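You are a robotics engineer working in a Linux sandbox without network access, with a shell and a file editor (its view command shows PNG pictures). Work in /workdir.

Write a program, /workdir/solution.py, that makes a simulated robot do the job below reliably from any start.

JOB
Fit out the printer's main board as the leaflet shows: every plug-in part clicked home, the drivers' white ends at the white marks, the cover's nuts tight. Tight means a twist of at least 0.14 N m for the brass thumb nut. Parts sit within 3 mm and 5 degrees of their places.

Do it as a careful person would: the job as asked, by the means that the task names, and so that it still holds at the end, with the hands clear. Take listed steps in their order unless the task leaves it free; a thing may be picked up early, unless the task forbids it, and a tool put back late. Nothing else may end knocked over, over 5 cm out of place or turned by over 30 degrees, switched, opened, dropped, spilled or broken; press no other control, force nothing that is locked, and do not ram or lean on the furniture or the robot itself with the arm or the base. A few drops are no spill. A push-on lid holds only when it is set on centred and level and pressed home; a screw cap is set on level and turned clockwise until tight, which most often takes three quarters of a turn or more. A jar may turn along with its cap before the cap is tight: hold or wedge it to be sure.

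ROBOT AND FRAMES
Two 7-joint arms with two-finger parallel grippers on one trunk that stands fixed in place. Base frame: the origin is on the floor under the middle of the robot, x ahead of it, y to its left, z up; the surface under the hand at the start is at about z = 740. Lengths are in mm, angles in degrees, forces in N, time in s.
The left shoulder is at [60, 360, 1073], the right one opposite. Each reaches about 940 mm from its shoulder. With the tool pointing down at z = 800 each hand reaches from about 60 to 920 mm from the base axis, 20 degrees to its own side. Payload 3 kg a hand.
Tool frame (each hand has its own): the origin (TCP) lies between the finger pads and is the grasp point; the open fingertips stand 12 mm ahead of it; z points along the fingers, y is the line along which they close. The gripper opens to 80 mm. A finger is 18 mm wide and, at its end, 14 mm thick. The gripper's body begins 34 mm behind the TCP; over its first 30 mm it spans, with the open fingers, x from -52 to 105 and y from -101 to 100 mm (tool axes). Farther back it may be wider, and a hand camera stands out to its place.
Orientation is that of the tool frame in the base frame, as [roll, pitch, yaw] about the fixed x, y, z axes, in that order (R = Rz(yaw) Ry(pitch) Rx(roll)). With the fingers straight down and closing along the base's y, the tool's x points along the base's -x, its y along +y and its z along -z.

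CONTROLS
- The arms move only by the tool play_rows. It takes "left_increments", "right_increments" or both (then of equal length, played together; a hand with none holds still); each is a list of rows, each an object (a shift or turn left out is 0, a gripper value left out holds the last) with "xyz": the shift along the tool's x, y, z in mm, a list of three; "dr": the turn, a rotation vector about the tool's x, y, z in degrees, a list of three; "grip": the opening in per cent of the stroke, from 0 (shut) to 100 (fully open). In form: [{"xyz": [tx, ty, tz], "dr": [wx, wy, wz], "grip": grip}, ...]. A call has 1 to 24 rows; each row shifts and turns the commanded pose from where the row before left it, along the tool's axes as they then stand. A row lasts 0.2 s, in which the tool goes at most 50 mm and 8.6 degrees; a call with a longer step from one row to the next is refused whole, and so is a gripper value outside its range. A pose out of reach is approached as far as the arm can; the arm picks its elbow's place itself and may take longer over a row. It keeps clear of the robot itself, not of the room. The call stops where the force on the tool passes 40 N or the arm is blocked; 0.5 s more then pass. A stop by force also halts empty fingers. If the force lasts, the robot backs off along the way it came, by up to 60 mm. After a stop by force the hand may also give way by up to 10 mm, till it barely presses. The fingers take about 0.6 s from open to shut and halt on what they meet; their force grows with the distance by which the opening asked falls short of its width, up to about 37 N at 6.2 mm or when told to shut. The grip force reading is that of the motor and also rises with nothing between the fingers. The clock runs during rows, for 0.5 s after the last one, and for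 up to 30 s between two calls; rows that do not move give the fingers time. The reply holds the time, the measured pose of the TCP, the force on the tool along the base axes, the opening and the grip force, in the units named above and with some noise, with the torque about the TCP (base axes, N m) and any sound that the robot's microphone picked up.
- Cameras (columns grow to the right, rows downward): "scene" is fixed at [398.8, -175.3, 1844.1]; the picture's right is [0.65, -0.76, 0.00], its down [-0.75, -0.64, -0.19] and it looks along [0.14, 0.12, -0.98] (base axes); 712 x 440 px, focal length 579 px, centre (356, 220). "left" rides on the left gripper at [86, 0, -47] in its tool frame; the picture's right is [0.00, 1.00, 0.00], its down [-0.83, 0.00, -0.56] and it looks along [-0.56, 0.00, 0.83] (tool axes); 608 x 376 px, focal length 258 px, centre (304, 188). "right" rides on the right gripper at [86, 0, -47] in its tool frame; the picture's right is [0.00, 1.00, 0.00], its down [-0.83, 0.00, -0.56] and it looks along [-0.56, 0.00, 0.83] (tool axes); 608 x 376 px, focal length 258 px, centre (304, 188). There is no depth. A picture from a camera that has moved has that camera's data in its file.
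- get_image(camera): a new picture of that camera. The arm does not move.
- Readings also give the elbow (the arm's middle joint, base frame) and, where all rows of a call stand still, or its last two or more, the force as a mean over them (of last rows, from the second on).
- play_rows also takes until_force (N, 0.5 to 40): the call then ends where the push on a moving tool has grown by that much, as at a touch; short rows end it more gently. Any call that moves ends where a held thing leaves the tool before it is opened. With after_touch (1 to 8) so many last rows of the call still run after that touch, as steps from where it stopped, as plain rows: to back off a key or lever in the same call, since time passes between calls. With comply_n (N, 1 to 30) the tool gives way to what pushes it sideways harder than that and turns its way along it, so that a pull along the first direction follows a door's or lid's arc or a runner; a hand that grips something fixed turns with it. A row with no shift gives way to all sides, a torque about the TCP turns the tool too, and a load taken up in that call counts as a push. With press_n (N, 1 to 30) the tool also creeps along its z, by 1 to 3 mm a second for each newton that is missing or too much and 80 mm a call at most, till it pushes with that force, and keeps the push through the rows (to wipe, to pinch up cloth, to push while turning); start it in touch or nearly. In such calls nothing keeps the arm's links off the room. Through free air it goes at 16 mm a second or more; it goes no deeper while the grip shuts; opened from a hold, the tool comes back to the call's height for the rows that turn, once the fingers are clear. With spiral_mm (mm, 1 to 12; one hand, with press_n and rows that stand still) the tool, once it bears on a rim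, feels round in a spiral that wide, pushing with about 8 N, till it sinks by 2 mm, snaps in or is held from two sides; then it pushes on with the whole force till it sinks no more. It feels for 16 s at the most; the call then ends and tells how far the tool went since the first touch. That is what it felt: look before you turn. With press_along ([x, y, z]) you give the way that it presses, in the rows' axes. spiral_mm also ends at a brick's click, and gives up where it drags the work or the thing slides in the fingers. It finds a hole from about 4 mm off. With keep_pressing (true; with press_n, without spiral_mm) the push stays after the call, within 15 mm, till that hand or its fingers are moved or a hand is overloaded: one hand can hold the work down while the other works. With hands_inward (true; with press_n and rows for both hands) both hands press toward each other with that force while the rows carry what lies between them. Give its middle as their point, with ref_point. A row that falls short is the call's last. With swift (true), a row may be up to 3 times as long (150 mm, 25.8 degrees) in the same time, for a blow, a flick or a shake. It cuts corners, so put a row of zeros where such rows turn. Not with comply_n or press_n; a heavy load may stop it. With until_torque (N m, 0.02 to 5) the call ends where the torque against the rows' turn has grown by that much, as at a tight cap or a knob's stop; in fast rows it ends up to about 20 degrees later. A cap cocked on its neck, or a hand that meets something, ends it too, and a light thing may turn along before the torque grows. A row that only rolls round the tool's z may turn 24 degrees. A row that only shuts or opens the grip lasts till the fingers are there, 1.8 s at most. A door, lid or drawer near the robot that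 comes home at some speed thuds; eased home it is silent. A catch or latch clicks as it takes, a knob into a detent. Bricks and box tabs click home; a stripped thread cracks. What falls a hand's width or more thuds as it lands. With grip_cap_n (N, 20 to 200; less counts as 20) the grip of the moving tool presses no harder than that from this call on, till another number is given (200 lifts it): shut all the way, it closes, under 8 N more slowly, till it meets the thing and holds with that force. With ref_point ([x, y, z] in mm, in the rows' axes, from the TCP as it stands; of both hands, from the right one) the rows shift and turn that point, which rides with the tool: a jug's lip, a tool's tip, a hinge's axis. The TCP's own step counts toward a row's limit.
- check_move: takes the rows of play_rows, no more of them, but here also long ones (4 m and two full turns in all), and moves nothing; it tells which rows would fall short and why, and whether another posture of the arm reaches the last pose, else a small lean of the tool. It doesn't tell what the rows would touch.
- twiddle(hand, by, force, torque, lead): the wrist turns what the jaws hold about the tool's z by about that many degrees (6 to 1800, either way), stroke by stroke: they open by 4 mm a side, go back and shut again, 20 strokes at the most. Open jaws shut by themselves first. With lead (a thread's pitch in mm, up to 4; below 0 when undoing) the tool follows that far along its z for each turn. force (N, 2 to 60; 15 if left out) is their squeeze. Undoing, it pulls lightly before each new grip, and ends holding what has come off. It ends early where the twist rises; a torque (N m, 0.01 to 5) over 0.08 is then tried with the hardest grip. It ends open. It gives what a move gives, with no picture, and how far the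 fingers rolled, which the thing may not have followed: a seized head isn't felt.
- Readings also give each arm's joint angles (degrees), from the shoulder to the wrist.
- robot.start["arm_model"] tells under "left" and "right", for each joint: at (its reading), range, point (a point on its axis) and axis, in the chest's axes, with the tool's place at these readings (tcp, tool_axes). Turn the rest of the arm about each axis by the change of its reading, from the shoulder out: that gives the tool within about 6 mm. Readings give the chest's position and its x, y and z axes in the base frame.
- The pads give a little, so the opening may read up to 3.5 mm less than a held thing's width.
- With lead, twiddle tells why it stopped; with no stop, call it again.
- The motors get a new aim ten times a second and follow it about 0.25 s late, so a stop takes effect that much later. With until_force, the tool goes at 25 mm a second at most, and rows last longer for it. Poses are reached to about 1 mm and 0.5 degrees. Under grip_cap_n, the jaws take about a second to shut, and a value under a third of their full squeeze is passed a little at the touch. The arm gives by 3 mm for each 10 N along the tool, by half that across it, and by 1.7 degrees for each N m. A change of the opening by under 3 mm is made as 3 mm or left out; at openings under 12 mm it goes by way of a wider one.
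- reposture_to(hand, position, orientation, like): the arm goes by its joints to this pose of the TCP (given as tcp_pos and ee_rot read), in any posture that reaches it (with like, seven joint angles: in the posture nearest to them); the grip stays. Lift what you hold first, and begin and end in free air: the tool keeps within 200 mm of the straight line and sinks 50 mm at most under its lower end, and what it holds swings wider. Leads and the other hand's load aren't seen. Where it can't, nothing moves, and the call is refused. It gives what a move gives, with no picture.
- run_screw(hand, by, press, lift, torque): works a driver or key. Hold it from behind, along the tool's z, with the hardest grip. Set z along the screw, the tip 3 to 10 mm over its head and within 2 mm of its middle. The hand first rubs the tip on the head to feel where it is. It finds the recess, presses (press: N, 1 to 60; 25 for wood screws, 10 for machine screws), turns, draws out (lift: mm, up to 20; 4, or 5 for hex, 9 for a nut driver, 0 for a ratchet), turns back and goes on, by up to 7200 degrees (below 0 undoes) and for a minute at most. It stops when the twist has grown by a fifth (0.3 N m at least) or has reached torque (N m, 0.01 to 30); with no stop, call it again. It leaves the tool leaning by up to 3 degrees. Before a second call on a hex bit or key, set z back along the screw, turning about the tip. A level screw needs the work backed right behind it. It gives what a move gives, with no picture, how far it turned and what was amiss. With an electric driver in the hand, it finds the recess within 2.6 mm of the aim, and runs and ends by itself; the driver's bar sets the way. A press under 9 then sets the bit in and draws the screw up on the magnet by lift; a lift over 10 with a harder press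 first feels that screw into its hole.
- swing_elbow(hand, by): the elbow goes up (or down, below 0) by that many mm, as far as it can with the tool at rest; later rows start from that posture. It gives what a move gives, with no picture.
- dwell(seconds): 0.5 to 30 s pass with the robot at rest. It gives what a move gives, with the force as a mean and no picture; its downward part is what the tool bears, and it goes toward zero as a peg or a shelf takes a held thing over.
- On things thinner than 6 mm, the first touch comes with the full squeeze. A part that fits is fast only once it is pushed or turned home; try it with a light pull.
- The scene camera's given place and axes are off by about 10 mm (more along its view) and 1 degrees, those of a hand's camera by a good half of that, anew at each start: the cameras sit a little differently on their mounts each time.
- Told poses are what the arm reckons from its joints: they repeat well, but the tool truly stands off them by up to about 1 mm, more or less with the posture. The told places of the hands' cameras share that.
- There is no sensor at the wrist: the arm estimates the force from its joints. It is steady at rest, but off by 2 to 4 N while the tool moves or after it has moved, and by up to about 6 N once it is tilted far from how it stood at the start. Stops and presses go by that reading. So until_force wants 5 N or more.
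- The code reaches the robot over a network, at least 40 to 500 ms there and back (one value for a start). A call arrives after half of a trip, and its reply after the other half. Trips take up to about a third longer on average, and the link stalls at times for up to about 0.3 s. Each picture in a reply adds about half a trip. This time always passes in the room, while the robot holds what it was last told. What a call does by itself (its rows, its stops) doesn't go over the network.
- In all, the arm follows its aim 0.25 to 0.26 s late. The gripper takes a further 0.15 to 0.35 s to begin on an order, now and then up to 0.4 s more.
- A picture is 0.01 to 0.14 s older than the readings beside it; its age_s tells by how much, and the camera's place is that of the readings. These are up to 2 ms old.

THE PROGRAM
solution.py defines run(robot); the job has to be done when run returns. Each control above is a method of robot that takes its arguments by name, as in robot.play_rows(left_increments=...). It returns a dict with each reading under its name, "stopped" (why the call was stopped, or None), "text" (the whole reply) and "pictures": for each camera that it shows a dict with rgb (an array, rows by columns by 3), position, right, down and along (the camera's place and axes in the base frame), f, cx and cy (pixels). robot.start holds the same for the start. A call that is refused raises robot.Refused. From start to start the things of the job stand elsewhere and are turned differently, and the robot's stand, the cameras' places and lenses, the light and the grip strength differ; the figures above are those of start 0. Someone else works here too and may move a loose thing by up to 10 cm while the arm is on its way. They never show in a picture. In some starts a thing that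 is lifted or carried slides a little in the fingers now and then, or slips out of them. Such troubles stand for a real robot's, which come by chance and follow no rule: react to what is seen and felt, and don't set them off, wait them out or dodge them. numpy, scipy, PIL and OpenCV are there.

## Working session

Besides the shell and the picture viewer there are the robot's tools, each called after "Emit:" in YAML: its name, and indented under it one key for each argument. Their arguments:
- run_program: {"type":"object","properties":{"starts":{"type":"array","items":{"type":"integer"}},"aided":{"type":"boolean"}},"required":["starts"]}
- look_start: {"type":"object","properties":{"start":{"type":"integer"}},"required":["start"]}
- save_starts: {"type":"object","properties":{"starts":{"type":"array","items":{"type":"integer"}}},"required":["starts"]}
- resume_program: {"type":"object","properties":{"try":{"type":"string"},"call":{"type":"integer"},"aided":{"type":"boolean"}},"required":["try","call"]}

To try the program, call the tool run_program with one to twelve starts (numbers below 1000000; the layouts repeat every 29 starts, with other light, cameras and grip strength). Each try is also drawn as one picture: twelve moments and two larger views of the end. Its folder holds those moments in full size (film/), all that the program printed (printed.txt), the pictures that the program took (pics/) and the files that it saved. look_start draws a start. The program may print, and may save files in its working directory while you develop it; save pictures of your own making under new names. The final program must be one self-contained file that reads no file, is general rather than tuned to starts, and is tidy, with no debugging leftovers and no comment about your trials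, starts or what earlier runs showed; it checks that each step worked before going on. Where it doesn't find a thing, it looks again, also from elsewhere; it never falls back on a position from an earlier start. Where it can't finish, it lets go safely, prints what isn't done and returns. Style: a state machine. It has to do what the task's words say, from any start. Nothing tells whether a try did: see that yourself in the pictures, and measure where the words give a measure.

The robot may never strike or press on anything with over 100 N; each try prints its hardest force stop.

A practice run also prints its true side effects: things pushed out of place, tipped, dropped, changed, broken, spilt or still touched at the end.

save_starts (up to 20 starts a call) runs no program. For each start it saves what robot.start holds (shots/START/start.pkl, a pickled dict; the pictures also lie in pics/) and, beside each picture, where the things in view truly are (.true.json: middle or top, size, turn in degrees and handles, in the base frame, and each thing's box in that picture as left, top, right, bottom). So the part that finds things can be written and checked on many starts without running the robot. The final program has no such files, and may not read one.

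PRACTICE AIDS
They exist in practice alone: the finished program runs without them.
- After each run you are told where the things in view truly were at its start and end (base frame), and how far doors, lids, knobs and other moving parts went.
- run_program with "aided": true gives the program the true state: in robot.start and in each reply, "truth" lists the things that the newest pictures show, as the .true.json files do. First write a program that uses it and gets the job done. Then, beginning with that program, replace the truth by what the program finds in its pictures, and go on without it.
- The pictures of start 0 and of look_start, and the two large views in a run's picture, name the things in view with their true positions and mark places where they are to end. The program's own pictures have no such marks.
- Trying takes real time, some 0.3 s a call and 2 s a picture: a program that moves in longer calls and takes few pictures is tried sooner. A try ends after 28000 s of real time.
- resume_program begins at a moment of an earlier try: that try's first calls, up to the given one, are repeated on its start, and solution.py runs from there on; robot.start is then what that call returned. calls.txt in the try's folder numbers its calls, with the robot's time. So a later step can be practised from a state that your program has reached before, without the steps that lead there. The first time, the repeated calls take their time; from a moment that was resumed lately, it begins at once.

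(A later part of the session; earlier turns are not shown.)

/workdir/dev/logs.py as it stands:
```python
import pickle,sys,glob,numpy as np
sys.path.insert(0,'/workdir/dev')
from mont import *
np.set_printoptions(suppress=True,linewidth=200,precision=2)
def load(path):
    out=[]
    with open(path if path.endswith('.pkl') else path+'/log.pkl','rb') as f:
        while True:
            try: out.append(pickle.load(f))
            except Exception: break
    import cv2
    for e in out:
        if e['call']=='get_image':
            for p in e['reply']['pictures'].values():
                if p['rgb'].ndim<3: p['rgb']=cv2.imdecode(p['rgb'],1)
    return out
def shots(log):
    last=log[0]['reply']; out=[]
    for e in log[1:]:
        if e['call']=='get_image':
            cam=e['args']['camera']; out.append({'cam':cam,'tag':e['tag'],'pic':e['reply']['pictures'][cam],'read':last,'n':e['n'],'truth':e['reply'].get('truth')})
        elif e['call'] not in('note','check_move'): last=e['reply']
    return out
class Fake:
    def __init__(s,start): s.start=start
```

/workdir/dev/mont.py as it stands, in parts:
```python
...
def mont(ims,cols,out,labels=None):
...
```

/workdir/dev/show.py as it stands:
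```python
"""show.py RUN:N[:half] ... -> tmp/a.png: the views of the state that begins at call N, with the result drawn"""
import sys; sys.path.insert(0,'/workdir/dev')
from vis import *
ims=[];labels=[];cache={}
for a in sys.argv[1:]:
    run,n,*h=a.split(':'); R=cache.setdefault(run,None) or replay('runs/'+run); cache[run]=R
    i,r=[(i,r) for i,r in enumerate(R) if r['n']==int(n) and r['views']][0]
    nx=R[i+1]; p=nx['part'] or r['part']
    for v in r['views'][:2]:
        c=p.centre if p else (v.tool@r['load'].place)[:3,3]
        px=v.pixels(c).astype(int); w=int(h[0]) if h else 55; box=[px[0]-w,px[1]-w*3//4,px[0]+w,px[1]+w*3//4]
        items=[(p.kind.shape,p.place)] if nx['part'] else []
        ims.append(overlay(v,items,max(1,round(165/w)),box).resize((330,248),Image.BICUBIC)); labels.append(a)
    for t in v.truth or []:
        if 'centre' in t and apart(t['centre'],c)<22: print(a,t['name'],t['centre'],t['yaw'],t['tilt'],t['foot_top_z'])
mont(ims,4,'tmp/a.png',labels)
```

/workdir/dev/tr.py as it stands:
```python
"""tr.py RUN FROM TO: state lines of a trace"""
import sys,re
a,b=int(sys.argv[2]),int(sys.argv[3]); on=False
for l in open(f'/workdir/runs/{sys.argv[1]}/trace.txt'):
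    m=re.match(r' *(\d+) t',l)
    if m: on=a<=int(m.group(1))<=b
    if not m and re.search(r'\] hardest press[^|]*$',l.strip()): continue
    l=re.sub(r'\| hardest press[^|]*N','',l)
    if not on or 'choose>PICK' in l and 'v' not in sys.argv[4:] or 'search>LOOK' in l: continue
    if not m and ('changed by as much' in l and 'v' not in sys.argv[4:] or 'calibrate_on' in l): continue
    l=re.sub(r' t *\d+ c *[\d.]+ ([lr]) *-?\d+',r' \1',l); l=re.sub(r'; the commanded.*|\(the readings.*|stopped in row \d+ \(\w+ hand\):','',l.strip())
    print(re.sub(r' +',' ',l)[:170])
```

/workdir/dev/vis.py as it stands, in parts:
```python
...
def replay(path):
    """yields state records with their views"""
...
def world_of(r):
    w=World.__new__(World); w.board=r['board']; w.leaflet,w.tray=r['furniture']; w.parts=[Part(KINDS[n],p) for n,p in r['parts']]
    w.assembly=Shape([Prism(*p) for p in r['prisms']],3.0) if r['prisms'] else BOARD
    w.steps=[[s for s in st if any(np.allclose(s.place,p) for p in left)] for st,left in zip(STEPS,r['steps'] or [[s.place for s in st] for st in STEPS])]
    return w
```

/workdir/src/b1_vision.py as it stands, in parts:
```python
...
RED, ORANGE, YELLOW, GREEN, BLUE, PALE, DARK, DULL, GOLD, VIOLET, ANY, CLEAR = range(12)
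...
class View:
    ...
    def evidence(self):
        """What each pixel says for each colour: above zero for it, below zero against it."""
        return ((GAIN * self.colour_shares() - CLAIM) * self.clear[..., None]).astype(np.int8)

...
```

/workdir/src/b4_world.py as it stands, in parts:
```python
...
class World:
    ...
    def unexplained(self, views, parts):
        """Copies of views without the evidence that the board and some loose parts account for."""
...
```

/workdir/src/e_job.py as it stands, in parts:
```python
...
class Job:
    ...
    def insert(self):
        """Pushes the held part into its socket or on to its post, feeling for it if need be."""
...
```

```bash
cd /workdir; export OMP_NUM_THREADS=1 OPENBLAS_NUM_THREADS=1; tail -n3 runs/040_start74/printed.txt; python dev/tr.py 040_start74 1000 3000 | cut -c1-170 | tail -90
```

```text
Not done: 1 x nut
real 3668 cpu 396 calls 1245
1000 r choose>LOOK nut [550. -55. 750.] TO_SEAT o12 p-0 c2
1000 r look>CHOOSE nut [549.5 -55.1 739.8] y-1 t0 s0.99 f0.60
1004 r pick>AIM gap 17.9 held [ 0.5 -0. 16.6] p-0.1 s1.00 f0.00
1011 r aim>INSERT gap 17.9 held [ 0.5 -0. 17.2] p-0.1 s0.88 f0.58 seat [ 50. -75.] board [-0. 0.2 -0. ]
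1016 play_rows {'press_n': 10.0, 'spiral_mm': 4} [730.2, -244.9, 821.1] the right tool went since the first touch: [-0.1, 0.0, -0.1] | it sank and bears again, or is held
1015 r insert>SCREW off [ 0.2 -0.4 4.1]
1017 twiddle {'by': 800, 'torque': 0.1} [730.4, -244.1, 819.5] fingers rolled: 800.0 | strokes: 6
1019 twiddle {'by': 800, 'torque': 0.1} [730.0, -244.5, 815.8] fingers rolled: 800.0 | strokes: 6
1023 twiddle {'by': 800, 'torque': 0.1} [729.7, -244.4, 815.7] fingers rolled: 562.0 | strokes: 5 | stopped: the twist at the wrist rose to the torque asked for
1025 twiddle {'by': 300, 'torque': 0.25} [729.1, -244.8, 817.3] fingers rolled: 94.0 | strokes: 4 | stopped: the twist at the wrist rose to the torque asked for
1016 r screw>CHECK tight True
find_fitted d [-0.1 -0.3 -0.4] s0.95 f0.66
1027 r check>CHOOSE
1028 l choose>LOOK nut [610. 108. 750.] TO_SEAT o12 p-0 c2
1031 l look>CHOOSE nut [610.2 107.9 740. ] y-5 t0 s0.99 f0.69
1035 l pick>AIM gap 18.2 held [-0.1 0. 16.2] p-0.2 s1.00 f0.00
1041 l aim>INSERT gap 18.1 held [-0.1 0.1 16.3] p-0.2 s0.99 f0.56 seat [-50. 75.] board [0.3 0.5 0. ]
1049 play_rows {'press_n': 10.0, 'spiral_mm': 4} [630.1, -95.4, 820.5] the left tool went since the first touch: [0.0, 0.0, 0.0] | it sank and bears again, or is held fro
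1048 l insert>SCREW off [-0.2 -0.2 4.2]
1050 twiddle {'by': 800, 'torque': 0.1} [629.6, -95.6, 819.1] fingers rolled: 800.0 | strokes: 6
1054 twiddle {'by': 800, 'torque': 0.1} [630.1, -95.5, 814.9] fingers rolled: 800.0 | strokes: 6
1056 twiddle {'by': 800, 'torque': 0.1} [630.1, -95.4, 815.1] fingers rolled: 566.0 | strokes: 5 | stopped: the twist at the wrist rose to the torque asked for
1058 twiddle {'by': 300, 'torque': 0.25} [630.1, -95.8, 817.5] fingers rolled: 23.0 | strokes: 2 | stopped: the twist at the wrist rose to the torque asked for
1049 l screw>CHECK tight True
find_fitted d [ 0. -0.1 0.2] s0.89 f0.63
1062 l check>CHOOSE
1063 r choose>LOOK nut [657. 61. 750.] TO_SEAT o12 p-0 c2
1067 r look>CHOOSE nut [656.4 62.3 739.8] y-3 t0 s0.99 f0.60
1071 r pick>AIM gap 18.2 held [-0. -0. 15.5] p0.1 s1.00 f0.00
1077 r aim>INSERT gap 18.2 held [-0. 0. 15.9] p0.1 s0.96 f0.65 seat [-50. -75.] board [-0.7 0.5 -0. ]
1084 play_rows {'press_n': 10.0, 'spiral_mm': 4} [629.6, -244.1, 819.8] the right tool went since the first touch: [0.0, 0.0, -0.1] | it sank and bears again, or is held 
1083 r insert>SCREW off [ 0.4 -0.4 4.2]
1085 twiddle {'by': 800, 'torque': 0.1} [630.0, -244.7, 818.4] fingers rolled: 800.0 | strokes: 6
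1087 twiddle {'by': 800, 'torque': 0.1} [630.3, -244.9, 815.3] fingers rolled: 800.0 | strokes: 6
1089 twiddle {'by': 800, 'torque': 0.1} [630.2, -244.5, 816.4] fingers rolled: 572.0 | strokes: 5 | stopped: the twist at the wrist rose to the torque asked for
1091 twiddle {'by': 300, 'torque': 0.25} [629.0, -244.6, 816.3] fingers rolled: 300.0 | strokes: 7
1095 twiddle {'by': 300, 'torque': 0.25} [629.8, -244.5, 817.3] fingers rolled: 18.0 | strokes: 2 | stopped: the twist at the wrist rose to the torque asked for
1084 r screw>CHECK tight True
find_fitted d [-0.1 -0.3 0.5] s0.98 f0.55
1097 r check>CHOOSE
1098 r choose>LOOK nut [766. -53. 750.] TO_SEAT o12 p-0 c3
1098 r look>CHOOSE nut [766.2 -52.2 739.8] y1 t0 s0.92 f0.61
1102 r pick>AIM gap 17.9 held [ 0.2 0. 16.1] p-0.1 s1.00 f0.00
1109 r aim>SEARCH gap 0.0 held [ 0.2 0. 16.1] p-0.1 s1.00 f0.00 seat [50. 75.] board [0. 0. 0.]
find_fitted d [-0.1 -0.1 -0.7] s-1.00 f0.07
1112 r look>CHOOSE
1116 r choose>SURVEY nut [766. -52. 750.] TO_SEAT o12 p-0 c3
1116 r survey>CHOOSE 1 parts ['[ 680.1 -170.7 756.3] y0 t0', '[ 679.9 -169.2 756. ] y0 t0']
1138 r choose>LOOK nut [883. -45. 750.] ASIDE o12 p40 c11
1138 r look>CHOOSE nut [882.1 -44.9 756. ] y2 t180 s0.92 f0.56
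1142 r choose>SURVEY
1142 r survey>CHOOSE 1 parts ['[ 680.1 -170.7 756.3] y0 t0', '[ 679.9 -169.2 756. ] y0 t0']
1160 r choose>LOOK nut [880. -47. 750.] ASIDE o12 p40 c9
1160 r look>CHOOSE nut [882.4 -44.8 756. ] y2 t180 s0.95 f0.64
1164 r choose>SURVEY
1164 r survey>CHOOSE 1 parts ['[ 680.1 -170.7 756.3] y0 t0', '[ 679.9 -169.2 756. ] y0 t0']
1186 r choose>LOOK nut [882. -44. 750.] ASIDE o12 p40 c11
1186 r look>CHOOSE nut [882.6 -44.7 756. ] y2 t180 s0.95 f0.66
1190 r choose>SURVEY
1190 r survey>CHOOSE 1 parts ['[ 680.1 -170.7 756.3] y0 t0', '[ 679.9 -169.2 756. ] y0 t0']
1212 r choose>LOOK nut [730. -94. 810.] ASIDE o8 p-0 c6
find_fitted d [-0. -0.1 -0.5] s-0.99 f0.09
1212 r look>CHOOSE
1216 r choose>SURVEY
1216 r survey>CHOOSE 1 parts ['[ 680.1 -170.7 756.3] y0 t0', '[ 679.9 -169.2 756. ] y0 t0']
1238 r choose>LOOK nut [883. -45. 750.] ASIDE o12 p40 c11
1238 r look>CHOOSE nut [883.8 -44.4 754.1] y2 t180 s0.94 f0.64
1242 r choose>SURVEY
1242 r survey>FINISH 1 parts ['[ 680.1 -170.7 756.3] y0 t0', '[ 679.9 -169.2 756. ] y0 t0']
1242 r finish>END
```

```bash
cd /workdir; export OMP_NUM_THREADS=1 OPENBLAS_NUM_THREADS=1; python dev/show.py 040_start51:754:70 040_start51:824:70 040_start51:865:70 040_start51:891:70 040_start74:1138:90 040_start74:1238:90 && echo ok; cat dev/vis.py
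```

```text
040_start51:754:70 terminal block [581.0, -100.0, 767.0] 94.0 0 [756.0, 779.0]
040_start51:824:70 terminal block [581.0, -100.0, 767.0] 94.0 0 [756.0, 779.0]
040_start51:865:70 terminal block [581.0, -100.0, 767.0] 94.0 0 [756.0, 779.0]
040_start51:865:70 terminal block [602.0, -96.0, 769.0] -90.0 0 [757.0, 780.0]
040_start51:891:70 terminal block [581.0, -100.0, 767.0] 94.0 0 [756.0, 779.0]
040_start51:891:70 terminal block [602.0, -96.0, 769.0] -90.0 0 [757.0, 780.0]
ok
import sys,time; sys.path.insert(0,'/workdir/dev')
from logs import *
exec(''.join(open('/workdir/src/'+f).read() for f in sorted(__import__('os').listdir('/workdir/src')) if f.endswith('.py')))
def views_of(path,want=lambda s:True):
    log=load(path); arms={s:Arm(Fake(log[0]['reply']),s,dict(log[0]['reply'])) for s in('left','right')}; out=[]
    for s in shots(log):
        if s['cam']=='scene' or not want(s): continue
        a=arms[s['cam']]; a.reply=s['read']; v=View(a,s['pic']); v.tag=s['tag']; v.truth=s['truth']; v.n=s['n']; out.append(v)
    return arms,out,log
PAL=np.array([[255,0,0],[255,130,0],[255,255,0],[0,200,0],[0,60,255],[255,255,255],[90,0,90]],float)
def classes(v):
    c=v.colours; im=np.clip(c@PAL+(1-c.sum(-1,keepdims=True).clip(0,1))*60,0,255)*(0.4+.6*v.clear[...,None]); return im.astype('uint8')
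def overlay(v,items,s=3,box=None,gamma=.8):
    """items: (shape, place)"""
    if box is None:
        px=np.concatenate([v.pixels(apply(p,sh.corners)) for sh,p in items]); lo=px.min(0)-8; hi=px.max(0)+8; box=[int(lo[0]),int(lo[1]),int(hi[0]),int(hi[1])]
    im=Image.fromarray((255*(v.rgb/255)**gamma).astype('uint8')).crop(box).resize(((box[2]-box[0])*s,(box[3]-box[1])*s),Image.BICUBIC); d=ImageDraw.Draw(im)
    for sh,p in items:
        pts,_=sh.edges_from(apply(inverse(p),v.camera[:3,3]))
        for u,w in (v.pixels(apply(p,pts))+.5-box[:2])*s: d.ellipse([u-1,w-1,u+.5,w+.5],fill=(255,0,255))
    return im
NAMES={'motor driver':DRIVER,'terminal block':TERMINAL,'yellow relay':RELAY,'red fuse':RED_FUSE,'blue fuse':BLUE_FUSE,'brass thumb nut':NUT,'spacer sleeve':SLEEVE,'fan cover':COVER}
def bbox_centre(p):
    c=p.kind.shape.corners; return apply(p.place,(c.min(0)+c.max(0))/2)
def tilt(p): return np.degrees(np.arccos(np.clip(p.place[2,2],-1,1)))
def yaw_true(p):
    return heading(p.place[:3,0]) if tilt(p)<45 else heading(p.place[:3,2])
KINDS={st[0].kind.name:st[0].kind for st in STEPS}
def replay(path):
    """yields state records with their views"""
    log=load(path); arms={s:Arm(Fake(log[0]['reply']),s,dict(log[0]['reply'])) for s in('left','right')}; out=[]; last=log[0]['reply']
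    for e in log[1:]:
        if e['call']=='note': 
            if 'state' in e: out.append(dict(e,views=[],calls=[],before=last))
        elif e['call']=='get_image':
            a=arms[e['args']['camera']]; a.reply=last; v=View(a,e['reply']['pictures'][a.side]); v.n=e['n']; v.truth=e['reply'].get('truth'); v.read=last; out[-1]['views'].append(v)
        else: last=e['reply']; out[-1]['calls'].append(e)
    for a,m,b in zip(arms.values(),out[-1]['mounts'],out[-1]['boards']): a.mount,a.board=m,b
    for r in out:
        r['A']=arms[r['arm']]; r['arms']=list(arms.values())
        for k in('load','part'):
            if r[k]: r[k]=Part(KINDS[r[k][0]],r[k][1])
    return out
def world_of(r):
    w=World.__new__(World); w.board=r['board']; w.leaflet,w.tray=r['furniture']; w.parts=[Part(KINDS[n],p) for n,p in r['parts']]
    w.assembly=Shape([Prism(*p) for p in r['prisms']],3.0) if r['prisms'] else BOARD
    w.steps=[[s for s in st if any(np.allclose(s.place,p) for p in left)] for st,left in zip(STEPS,r['steps'] or [[s.place for s in st] for st in STEPS])]
    return w
```

```bash
cd /workdir; cat src/b1_vision.py
```

```text
# ---------------------------------------------------------------------------------------------
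# Shapes: things made of upright prisms, sampled on their faces and along their edges
# ---------------------------------------------------------------------------------------------

RED, ORANGE, YELLOW, GREEN, BLUE, PALE, DARK, DULL, GOLD, VIOLET, ANY, CLEAR = range(12)
Prism = namedtuple("Prism", "outline low high colour")


def box(x, y, z, colour):
    """A box from three ranges; a single number stands for a range of that size about zero."""
    x, y, z = (span if np.ndim(span) else (-span / 2, span / 2) for span in (x, y, z))
    return Prism(np.array([(x[0], y[0]), (x[1], y[0]), (x[1], y[1]), (x[0], y[1])], float), *z, colour)


def cylinder(diameter, z, colour, sides=20):
    angles = np.linspace(0, 2 * np.pi, sides, endpoint=False)
    return Prism(diameter / 2 * np.c_[np.cos(angles), np.sin(angles)], *z, colour)


def moved(prisms, place):
    """The prisms at a place that leaves them upright."""
    return [Prism(prism.outline @ place[:2, :2].T + place[:2, 3], prism.low + place[2, 3], prism.high + place[2, 3],
                  prism.colour) for prism in prisms]


def spread(start, end, pitch):
    """Points in the middles of equal pieces of a line."""
    count = max(1, int(round(np.linalg.norm(np.subtract(end, start)) / pitch)))
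    return np.linspace(start, end, 2 * count + 1)[1::2]


class Shape:
    def __init__(self, prisms, pitch=2.0):
        self.prisms = prisms
        planes, faces, edges, corners = [], [], [], []
        for prism in prisms:
            low, high = (np.c_[prism.outline, np.full(len(prism.outline), z)] for z in (prism.low, prism.high))
            sides = unit(np.cross(np.roll(low, -1, 0) - low, UP))
            if prism.colour != CLEAR:
                caps = [(0, 0, 1, -prism.high), (0, 0, -1, prism.low)]
                planes.append(np.r_[np.c_[sides, -np.sum(sides * low, 1)], caps])
            corners += [low, high]
            reach = prism.outline.min(0), prism.outline.max(0)
            mesh = max(pitch, min(reach[1] - reach[0]) / 16)
            grid = np.array([(x, y, 0) for x in spread(reach[0][0], reach[1][0], mesh)
                             for y in spread(reach[0][1], reach[1][1], mesh)])
            cell = np.prod(reach[1] - reach[0]) / len(grid)
            grid = grid[(grid @ sides.T < np.sum(sides * low, 1)).all(1)]
            faces += [(grid + UP * prism.high, UP, cell, prism.colour), (grid + UP * prism.low, -UP, cell, prism.colour)]
            for k, side in enumerate(sides):
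                way = low[(k + 1) % len(low)] - low[k]
                along, upright = spread(0 * way, way, pitch), spread(low[k], high[k], pitch)
                wall = (along[:, None] + upright).reshape(-1, 3)
                faces.append((wall, side, np.linalg.norm(way) * (prism.high - prism.low) / len(wall), prism.colour))
                edges += [(high[k] + along, unit(way), side, UP), (upright, UP, side, sides[k - 1])]
                if prism.high - prism.low > 1.0:
                    edges.append((low[k] + along, unit(way), side, -UP))
        self.planes = np.concatenate(planes)
        self.first_planes = np.cumsum([0] + [len(group) for group in planes[:-1]])
        self.corners = np.concatenate(corners)
        self.faces, self.edges = self.table(faces), self.table(edges)
        self.points = np.concatenate([self.corners, self.edges[0], self.faces[0]])

    @staticmethod
    def table(groups):
        counts = [len(group[0]) for group in groups]
        columns = list(zip(*groups))
        return [np.concatenate(columns[0])] + [np.repeat(np.array(column), counts, 0) for column in columns[1:]]

    @cached_property
    def skin(self):
        """The face points of a known colour that no other prism covers, with their normals, areas and colours."""
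        points, normals, _, colours = self.faces
        heights = (points + 0.1 * normals) @ self.planes[:, :3].T + self.planes[:, 3]
        bare = (np.maximum.reduceat(heights, self.first_planes, 1) > 0).all(1) & (colours < ANY)
        return [column[bare] for column in self.faces]

    def open_to(self, points, eye):
        """Tells for points of the shape whether none of its prisms lies between them and an eye."""
        start = points @ self.planes[:, :3].T + self.planes[:, 3] + 0.05
        slope = self.planes[:, :3] @ eye + self.planes[:, 3] - start + 1e-9
        crossing = -start / slope
        enter = np.maximum.reduceat(np.where(slope < 0, crossing, 0), self.first_planes, 1)
        leave = np.minimum.reduceat(np.where(slope > 0, crossing, 1), self.first_planes, 1)
        return ~(np.maximum(enter, 0) < leave).any(1)

    def faces_from(self, eye):
        """The face points that an eye sees, with the solid angle and the colour of each."""
        points, normals, areas, colours = self.faces
        sight = eye - points
        angles = areas * np.sum(normals * sight, 1) / np.linalg.norm(sight, axis=1) ** 3
        seen = np.flatnonzero((angles > 0) & (colours < ANY))
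        seen = seen[self.open_to(points[seen] + 0.1 * normals[seen], eye)]
        return points[seen], angles[seen], colours[seen]

    def edges_from(self, eye):
        """The points and directions of the outlines and creases that an eye sees."""
        points, directions, one, other = self.edges
        front = [np.sum(normals * (eye - points), 1) > 0 for normals in (one, other)]
        crease = np.sum(one * other, 1) < 0.5
        seen = np.flatnonzero((front[0] != front[1]) | (front[0] & crease))
        seen = seen[self.open_to(points[seen], eye)]
        return points[seen], directions[seen]


# ---------------------------------------------------------------------------------------------
# Pictures
# ---------------------------------------------------------------------------------------------

TABLE_TINT = np.array([0.80, 0.955, 1.0], np.float32)
# What a matching pixel of each colour counts, and what it costs to claim any pixel.
GAIN = np.array([200, 200, 200, 200, 200, 130, 100, 100, 130, 145], np.float32)
CLAIM = np.array([100, 100, 100, 100, 100, 50, 40, 40, 40, 20], np.float32)
# Corners of a finger's end and of its slanted root: x, y beyond the pad, z in the tool frame.
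FINGER_END = list(itertools.product((-9.5, 9.5), (0.0, 14.5), (-6.0, 11.0)))
FINGER_ROOT = (list(itertools.product((-10.0, 10.0), (7.0, 17.0), (-5.0,)))
               + list(itertools.product((-11.0, 11.0), (14.0, 27.0), (-24.0, -34.0))))


def ramp(values, start, end):
    return np.clip((values - start) / (end - start), 0, 1)


class View:
    """A picture of a hand's camera, with the pose and opening that the hand had."""

    def __init__(self, arm, picture):
        self.arm, self.tool, self.gap = arm, arm.tool, arm.gap
        self.rgb = np.asarray(picture["rgb"], np.float32)
        self.size = np.array(self.rgb.shape[1::-1])
        self.focal, self.centre = picture["f"], np.array([picture["cx"], picture["cy"]]) - 0.5

    @cached_property
    def evidence(self):
        """What each pixel says for each colour: above zero for it, below zero against it."""
        return ((GAIN * self.colour_shares() - CLAIM) * self.clear[..., None]).astype(np.int8)

    def copy(self):
        """The same view with evidence of its own."""
        twin = copy.copy(self)
        twin.evidence = self.evidence.copy()
        return twin

    @property
    def camera(self):
        return self.tool @ self.arm.mount

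    def pixels(self, points, to_camera=None):
        points = apply(inverse(self.camera) if to_camera is None else to_camera, points)
        return self.focal * points[..., :2] / np.maximum(points[..., 2:], 1.0) + self.centre

    def cells(self, points, to_camera=None):
        """The rows and columns of points; those outside the picture fall on its border, which is masked."""
        pixels = np.clip(self.pixels(points, to_camera) + 0.5, 0, self.size - 1).astype(int)
        return pixels[..., 1], pixels[..., 0]

    @staticmethod
    def sample(image, pixels):
        """The image's values at pixel places, zero outside of it."""
        places = np.clip(pixels, -9, 9999).astype(np.float32)
        values = cv2.remap(image, places.reshape(len(places), -1, 2), None, cv2.INTER_LINEAR)
        return values.reshape(pixels.shape[:-1] + image.shape[2:])

    def outline(self, mask, points, value):
        hull = cv2.convexHull(np.round(np.clip(self.pixels(points), -3000, 3000)).astype(np.int32))
        cv2.fillConvexPoly(mask, hull, value)

    def silhouette(self, prisms, place, rim):
        """A mask of the pixels that prisms cover, widened by a rim."""
        mask = np.zeros(self.rgb.shape[:2], np.uint8)
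        for outline, low, high, colour in prisms:
            if colour != CLEAR:
                self.outline(mask, apply(place, [(x, y, z) for x, y in outline for z in (low, high)]), 1)
        return cv2.dilate(mask, np.ones((2 * rim + 1, 2 * rim + 1), np.uint8)) > 0

    def explain(self, prisms, place):
        """Takes the colours of a known thing out of the evidence for others."""
        for colour in {prism.colour for prism in prisms} - {ANY, CLEAR}:
            mask = self.silhouette([prism for prism in prisms if prism.colour == colour], place, 5 if colour == VIOLET else 1)
            layer = self.evidence[..., colour]
            layer[mask] = np.minimum(layer[mask], 0)

    def cover_up(self, part):
        """Takes all that a known loose part shows out of the evidence for others."""
        mask = self.silhouette(part.kind.shape.prisms, part.place, 1)
        self.evidence[mask] = np.minimum(self.evidence[mask], 0)
        self.explain([prism for prism in part.kind.shape.prisms if prism.colour == VIOLET], part.place)

    def tell_greens_apart(self, board):
        """Keeps of the green on the board only what is yellower than the board itself."""
        layer, mask = self.evidence[..., GREEN], self.silhouette(PLATES, board, 1)
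        chroma = np.diff(cv2.GaussianBlur(self.rgb, (0, 0), 1.0)[mask][:, [0, 2, 1]])
        if (layer[mask] > 0).any():
            own = np.median(chroma[layer[mask] > 0], 0)
            yellower = ramp(chroma @ (-own[1], own[0]) / (own @ own), 0.13, 0.33)
            layer[mask] = ((layer[mask] + CLAIM[GREEN]) * yellower - CLAIM[GREEN]) * self.clear[mask]

    def without_fingers(self, tool, gap):
        """One where neither a finger of a hand nor the picture's border is."""
        mask = np.ones(self.rgb.shape[:2], np.float32)
        for sign, corners in itertools.product((-1, 1), (FINGER_END, FINGER_ROOT)):
            self.outline(mask, apply(tool, np.add(corners, (0, gap / 2, 0)) * (1, sign, 1)), 0)
        return cv2.erode(mask, np.ones((5, 5), np.uint8), borderValue=0)

    @cached_property
    def clear(self):
        return self.without_fingers(self.tool, self.gap)

    def colour_shares(self):
        """How well each pixel fits each colour, after the table's tint has set the white balance."""
        smooth = cv2.GaussianBlur(self.rgb, (0, 0), 0.6)
        some = smooth[::4, ::4].reshape(-1, 3) + 1
        ratios = some[:, :2] / some[:, 2:]
        table = some[(abs(ratios - TABLE_TINT[:2]) < (0.2, 0.12)).all(1) & (ratios[:, 0] < 0.95 * ratios[:, 1])
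                     & (some[:, 2] > 50)]
        if len(table) < 0.05 * len(some):
            table = np.median(some[:, 2]) * TABLE_TINT[None]
        tint = np.median(table / table[:, 2:], 0)
        red, green, blue = cv2.split(smooth * (TABLE_TINT / tint / np.percentile(table[:, 2], 65)).astype(np.float32))
        top, low = np.maximum(np.maximum(red, green), blue), np.minimum(green, blue)
        scale = np.maximum(top + 0.1, 0.45)
        warm = ramp((red - low) / scale, 0.14, 0.26) * ramp((red - green) / scale, -0.12, -0.03)
        hue = (green - blue) / np.maximum(red - low, 0.01)
        past_red, past_orange = ramp(hue, 0.1, 0.22), ramp(hue, 0.48, 0.62)
        grey = ramp((np.maximum(green, blue) - red) / scale, 0.13, 0.06) * (1 - warm) * ramp(top, 0.35, 0.5)
        greenish = ramp((green - np.maximum(red, blue)) / scale, 0.03, 0.13)
        bluish = ramp((blue - np.maximum(1.05 * green, red)) / scale, 0.06, 0.15)
        violet = ramp(np.minimum((red - green) / scale + 0.04, (blue - green) / scale - 0.1), 0.0, 0.08)
        dark = ramp(top, 0.45, 0.28) * (1 - greenish)
        return cv2.merge([warm * (1 - past_red) * ramp(hue, -0.6, -0.3), warm * past_red * (1 - past_orange),
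                          warm * past_orange, greenish, bluish, grey, dark, np.minimum(dark + grey * ramp(top, 0.85, 0.65), 1),
                          cv2.dilate(warm * past_orange, np.ones((3, 3))), cv2.dilate(violet, np.ones((5, 5)))])


# ---------------------------------------------------------------------------------------------
# Fitting shapes to pictures
# ---------------------------------------------------------------------------------------------

def agreement(shape, place, views, offsets=np.zeros((1, 3))):
    """For shifted places of a shape: how many pixels speak for it, and how many could."""
    score, most = np.zeros(len(offsets)), np.full(len(offsets), 1e-6)
    for view in views:
        points, angles, colours = shape.faces_from(apply(inverse(place), view.camera[:3, 3]))
        rows, columns = view.cells(apply(place, points) + offsets[:, None])
        weights = view.clear[rows, columns] * angles * view.focal ** 2
        score += np.sum(weights * view.evidence[rows, columns, colours], 1)
        most += weights @ (GAIN - CLAIM)[colours]
    return score, most


def share_of(shape, place, views):
    """How well the colours suit a shape at a place, one at best."""
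    score, most = agreement(shape, place, views)
    return score[0] / most[0]


def level_offsets(reach, step):
    steps = np.arange(-reach, reach + step / 2, step)
    return np.array([(x, y, 0.0) for x in steps for y in steps])


def best_place(shape, places, views, offsets):
    """The best of some places, each tried with all offsets: its score, its share and itself."""
    results = []
    for place in places:
        score, most = agreement(shape, place, views, offsets)
        best = score.argmax()
        results.append((score[best], score[best] / most[best], shift(*offsets[best]) @ place))
    return max(results, key=lambda result: result[0])


def climb(shape, place, views, axes, steps):
    """Shifts a shape along some axes, in ever finer steps, to where it agrees best."""
    pattern = np.array(list(itertools.product((0, -1, 1), repeat=len(axes)))) @ axes
    for step in steps:
        place = best_place(shape, [place], views, step * pattern)[2]
    return place


def agreements(shape, turns, origins, views):
    """A quick measure of agreement for many poses at once, which leaves out what the shape hides of itself."""
    points, normals, areas, colours = shape.skin
    score = 0.0
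    for view in views:
        to_camera = inverse(view.camera)
        axes, origin = (to_camera[:3, :3] @ turns).transpose(0, 2, 1), apply(to_camera, origins)[:, None]
        rows, columns = view.cells(points @ axes + origin, np.eye(4))
        facing = np.maximum(-(axes @ origin.transpose(0, 2, 1))[..., 0] @ normals.T, 0)
        score += (view.evidence[rows, columns, colours] * facing) @ areas / np.linalg.norm(origin[:, 0], axis=1) ** 3
    return score


def tumble(shape, views, point, colour, floor, least_upward=-1.0):
    """Poses of any turn that suit the colours round a point of one colour, by a random search; the best first."""
    random = np.random.default_rng(0)
    points, _, _, colours = shape.skin
    middle = points.mean(0)
    turns = Rotation.from_quat(random.normal(size=(int(5000 / (1 - least_upward)), 4))).as_matrix()
    turns = turns[turns[:, 2, 2] >= least_upward]
    anchors = (random.choice(points[colours == colour], len(turns)) + points[colours == colour].mean(0)) / 2
    turns, centres = turns[:, None], (point + np.einsum("nij,nj->ni", turns, middle - anchors))[:, None]
    for count, size in ((120, 1.0), (100, 0.8), (70, 0.6), (50, 0.5), (40, 0.35), (30, 0.25), (24, 0.15), (24, 0.0)):
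        origins = centres - turns @ middle
        sunk = np.maximum(floor - 1.0 - origins[..., 2] - (turns[..., 2, :] @ shape.corners.T).min(-1), 0)[..., None] * UP
        scores = agreements(shape, turns.reshape(-1, 3, 3), (origins + sunk).reshape(-1, 3), views).reshape(len(turns), -1)
        scores[turns[..., 2, 2] < least_upward] = -np.inf
        best = np.argsort(-scores.max(1))[:count]
        turns, centres = (values[best, scores.argmax(1)[best], None] for values in (turns, centres + sunk))
        steps = size * random.normal(size=(count, 1500 // count, 6)) * (np.arange(1500 // count) > 0)[:, None]
        spins = Rotation.from_rotvec(16.0 * steps[..., 3:].reshape(-1, 3), degrees=True).as_matrix()
        turns, centres = spins.reshape(count, -1, 3, 3) @ turns, centres + 3.0 * steps[..., :3]
    return [pose(rotation, centre - rotation @ middle) for rotation, centre in zip(turns[:, 0], centres[:, 0])]


def turned(place, angle):
    """A place turned about the upright through its origin."""
    return pose(turn(z=angle)[:3, :3] @ place[:3, :3], place[:3, 3])


def find_edges(view, shape, to_camera, reach, clear):
    """Matches a shape's edges to the picture: points, normals, the lines found and their weights."""
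    points, directions = shape.edges_from(inverse(to_camera)[:3, 3])
    pixels = view.pixels(points, to_camera)
    along = unit(view.pixels(points + 0.1 * directions, to_camera) - pixels)
    normals = along[:, ::-1] * (1, -1)
    steps = np.arange(-reach - 1.0, reach + 1.1, 0.5)
    probes = pixels[:, None] + normals[:, None] * steps[:, None]
    usable = (view.sample(clear, probes) > 0.99).all(1) if len(points) else np.zeros(0, bool)
    points, pixels, along, normals, probes = (item[usable] for item in (points, pixels, along, normals, probes))
    if not len(points):
        return points, normals, np.zeros(0), np.zeros(0)
    profiles = sum(view.sample(view.rgb, probes + side * along[:, None]) for side in (-1, 0, 1)) / 3
    slopes = np.linalg.norm(profiles[:, 2:] - profiles[:, :-2], axis=2)
    slopes = (slopes[:, :-2] + 2 * slopes[:, 1:-1] + slopes[:, 2:]) / 4
    steps = steps[2:-2]
    peaks = (slopes[:, 1:-1] >= slopes[:, :-2]) & (slopes[:, 1:-1] > slopes[:, 2:])
    merit = peaks * np.sqrt(slopes[:, 1:-1]) * np.exp(-0.5 * (steps[1:-1] / (0.6 * reach)) ** 2)
    index, best = np.arange(len(points)), merit.argmax(1) + 1
    before, peak, after = (slopes[index, best + k] for k in (-1, 0, 1))
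    found = steps[best] + np.clip(0.25 * (before - after) / np.minimum(before - 2 * peak + after, -1e-6), -0.5, 0.5)
    return points, normals, np.sum(pixels * normals, 1) + found, ramp(peak, 5.0, 25.0) * (merit.max(1) > 0)


def fit_edges(sightings, spreads, reaches=(4.0, 3.0, 2.0, 2.0), start=None):
    """Finds the values that lay shapes' edges on those of pictures.

    A sighting is a view, a shape, a function from the values to the shape's pose before the camera,
    and the mask of usable pixels. The spreads tell how far from zero each value may be expected.
    Returns the values and the share of the edges that were met.
    """
    spreads = np.asarray(spreads, float)
    values = np.zeros(len(spreads)) if start is None else np.array(start, float)
    for reach in reaches:
        matches = [find_edges(view, shape, where(values), reach, clear) for view, shape, where, clear in sightings]
        strength = np.concatenate([match[3] for match in matches])

        def misses(trial):
            return np.concatenate([np.sum(view.pixels(points, where(trial)) * normals, 1) - lines
                                   for (view, _, where, _), (points, normals, lines, _) in zip(sightings, matches)])

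        miss = misses(values)
        slopes = np.stack([(misses(values + step) - miss) / 0.01 for step in 0.01 * np.eye(len(values))], 1)
        change = np.zeros(len(values))
        for width in (reach, 0.5 * reach, 0.25 * reach, 0.25 * reach):
            weighted = slopes.T * strength / (1 + ((miss + slopes @ change) / width) ** 2) ** 2
            change = -np.linalg.solve(weighted @ slopes + np.diag(spreads ** -2), weighted @ miss + values / spreads ** 2)
        values = values + change
        miss = miss + slopes @ change
    return values, float(np.sum(strength * (abs(miss) < 0.8)) / max(len(miss), 1))
```

View /workdir/tmp/a.png

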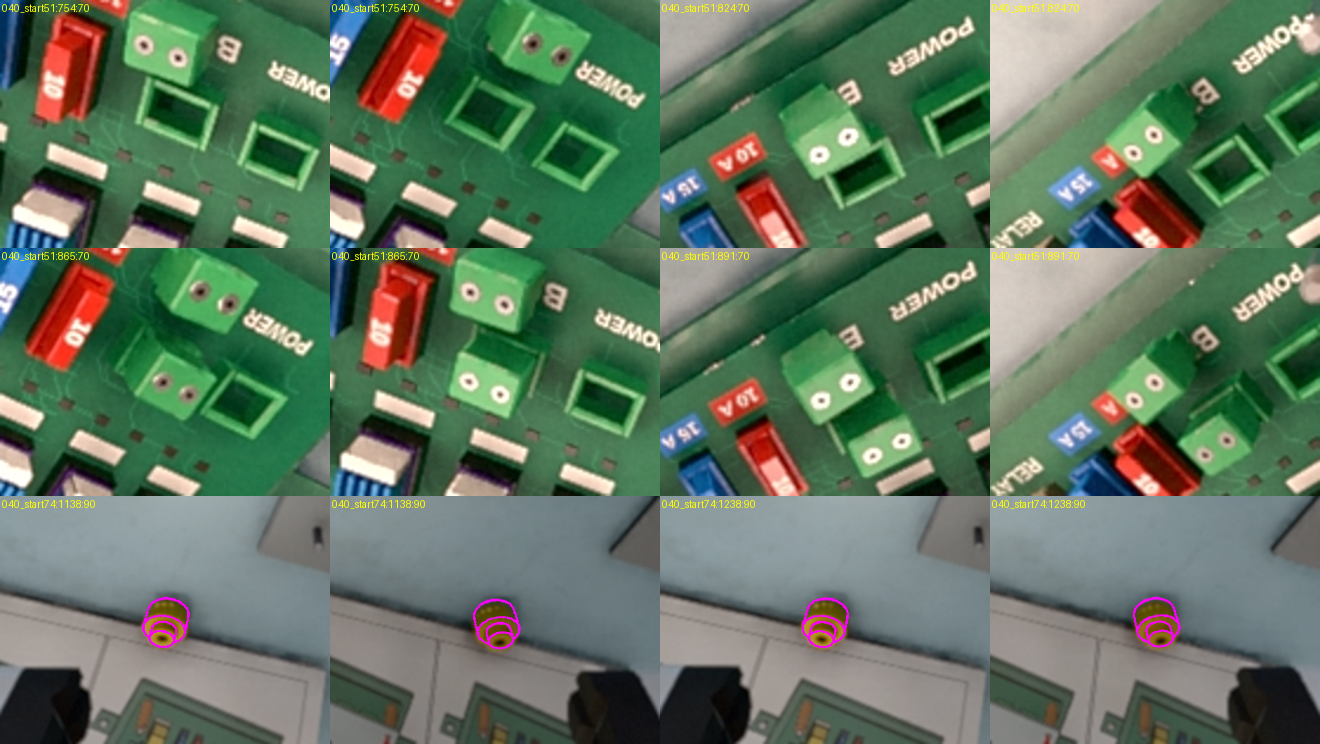

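```bash
cd /workdir; export OMP_NUM_THREADS=1 OPENBLAS_NUM_THREADS=1; cat > tmp/g1.py <<'E'
import sys; sys.path.insert(0,'/workdir/dev')
from vis import *
ims=[];labels=[];cache={}
for a in sys.argv[1:]:
    run,n=a.split(':'); R=cache.get(run) or replay('runs/'+run); cache[run]=R
    i,r=[(i,r) for i,r in enumerate(R) if r['n']==int(n) and r['views']][0]
    w=world_of(r)
    for v,u in list(zip(r['views'],w.unexplained(r['views'],[])))[:2]:
        ims.append(Image.fromarray(v.rgb.astype('uint8'))); labels.append(a)
        e=u.evidence[...,GREEN].astype(float); ims.append(Image.fromarray(np.clip(128+e*1.27,0,255).astype('uint8')).convert('RGB')); labels.append(a)
mont(ims,2,'tmp/a.png',labels)
E
python tmp/g1.py 040_start51:754 040_start51:891 && echo ok
```

```text
ok
```

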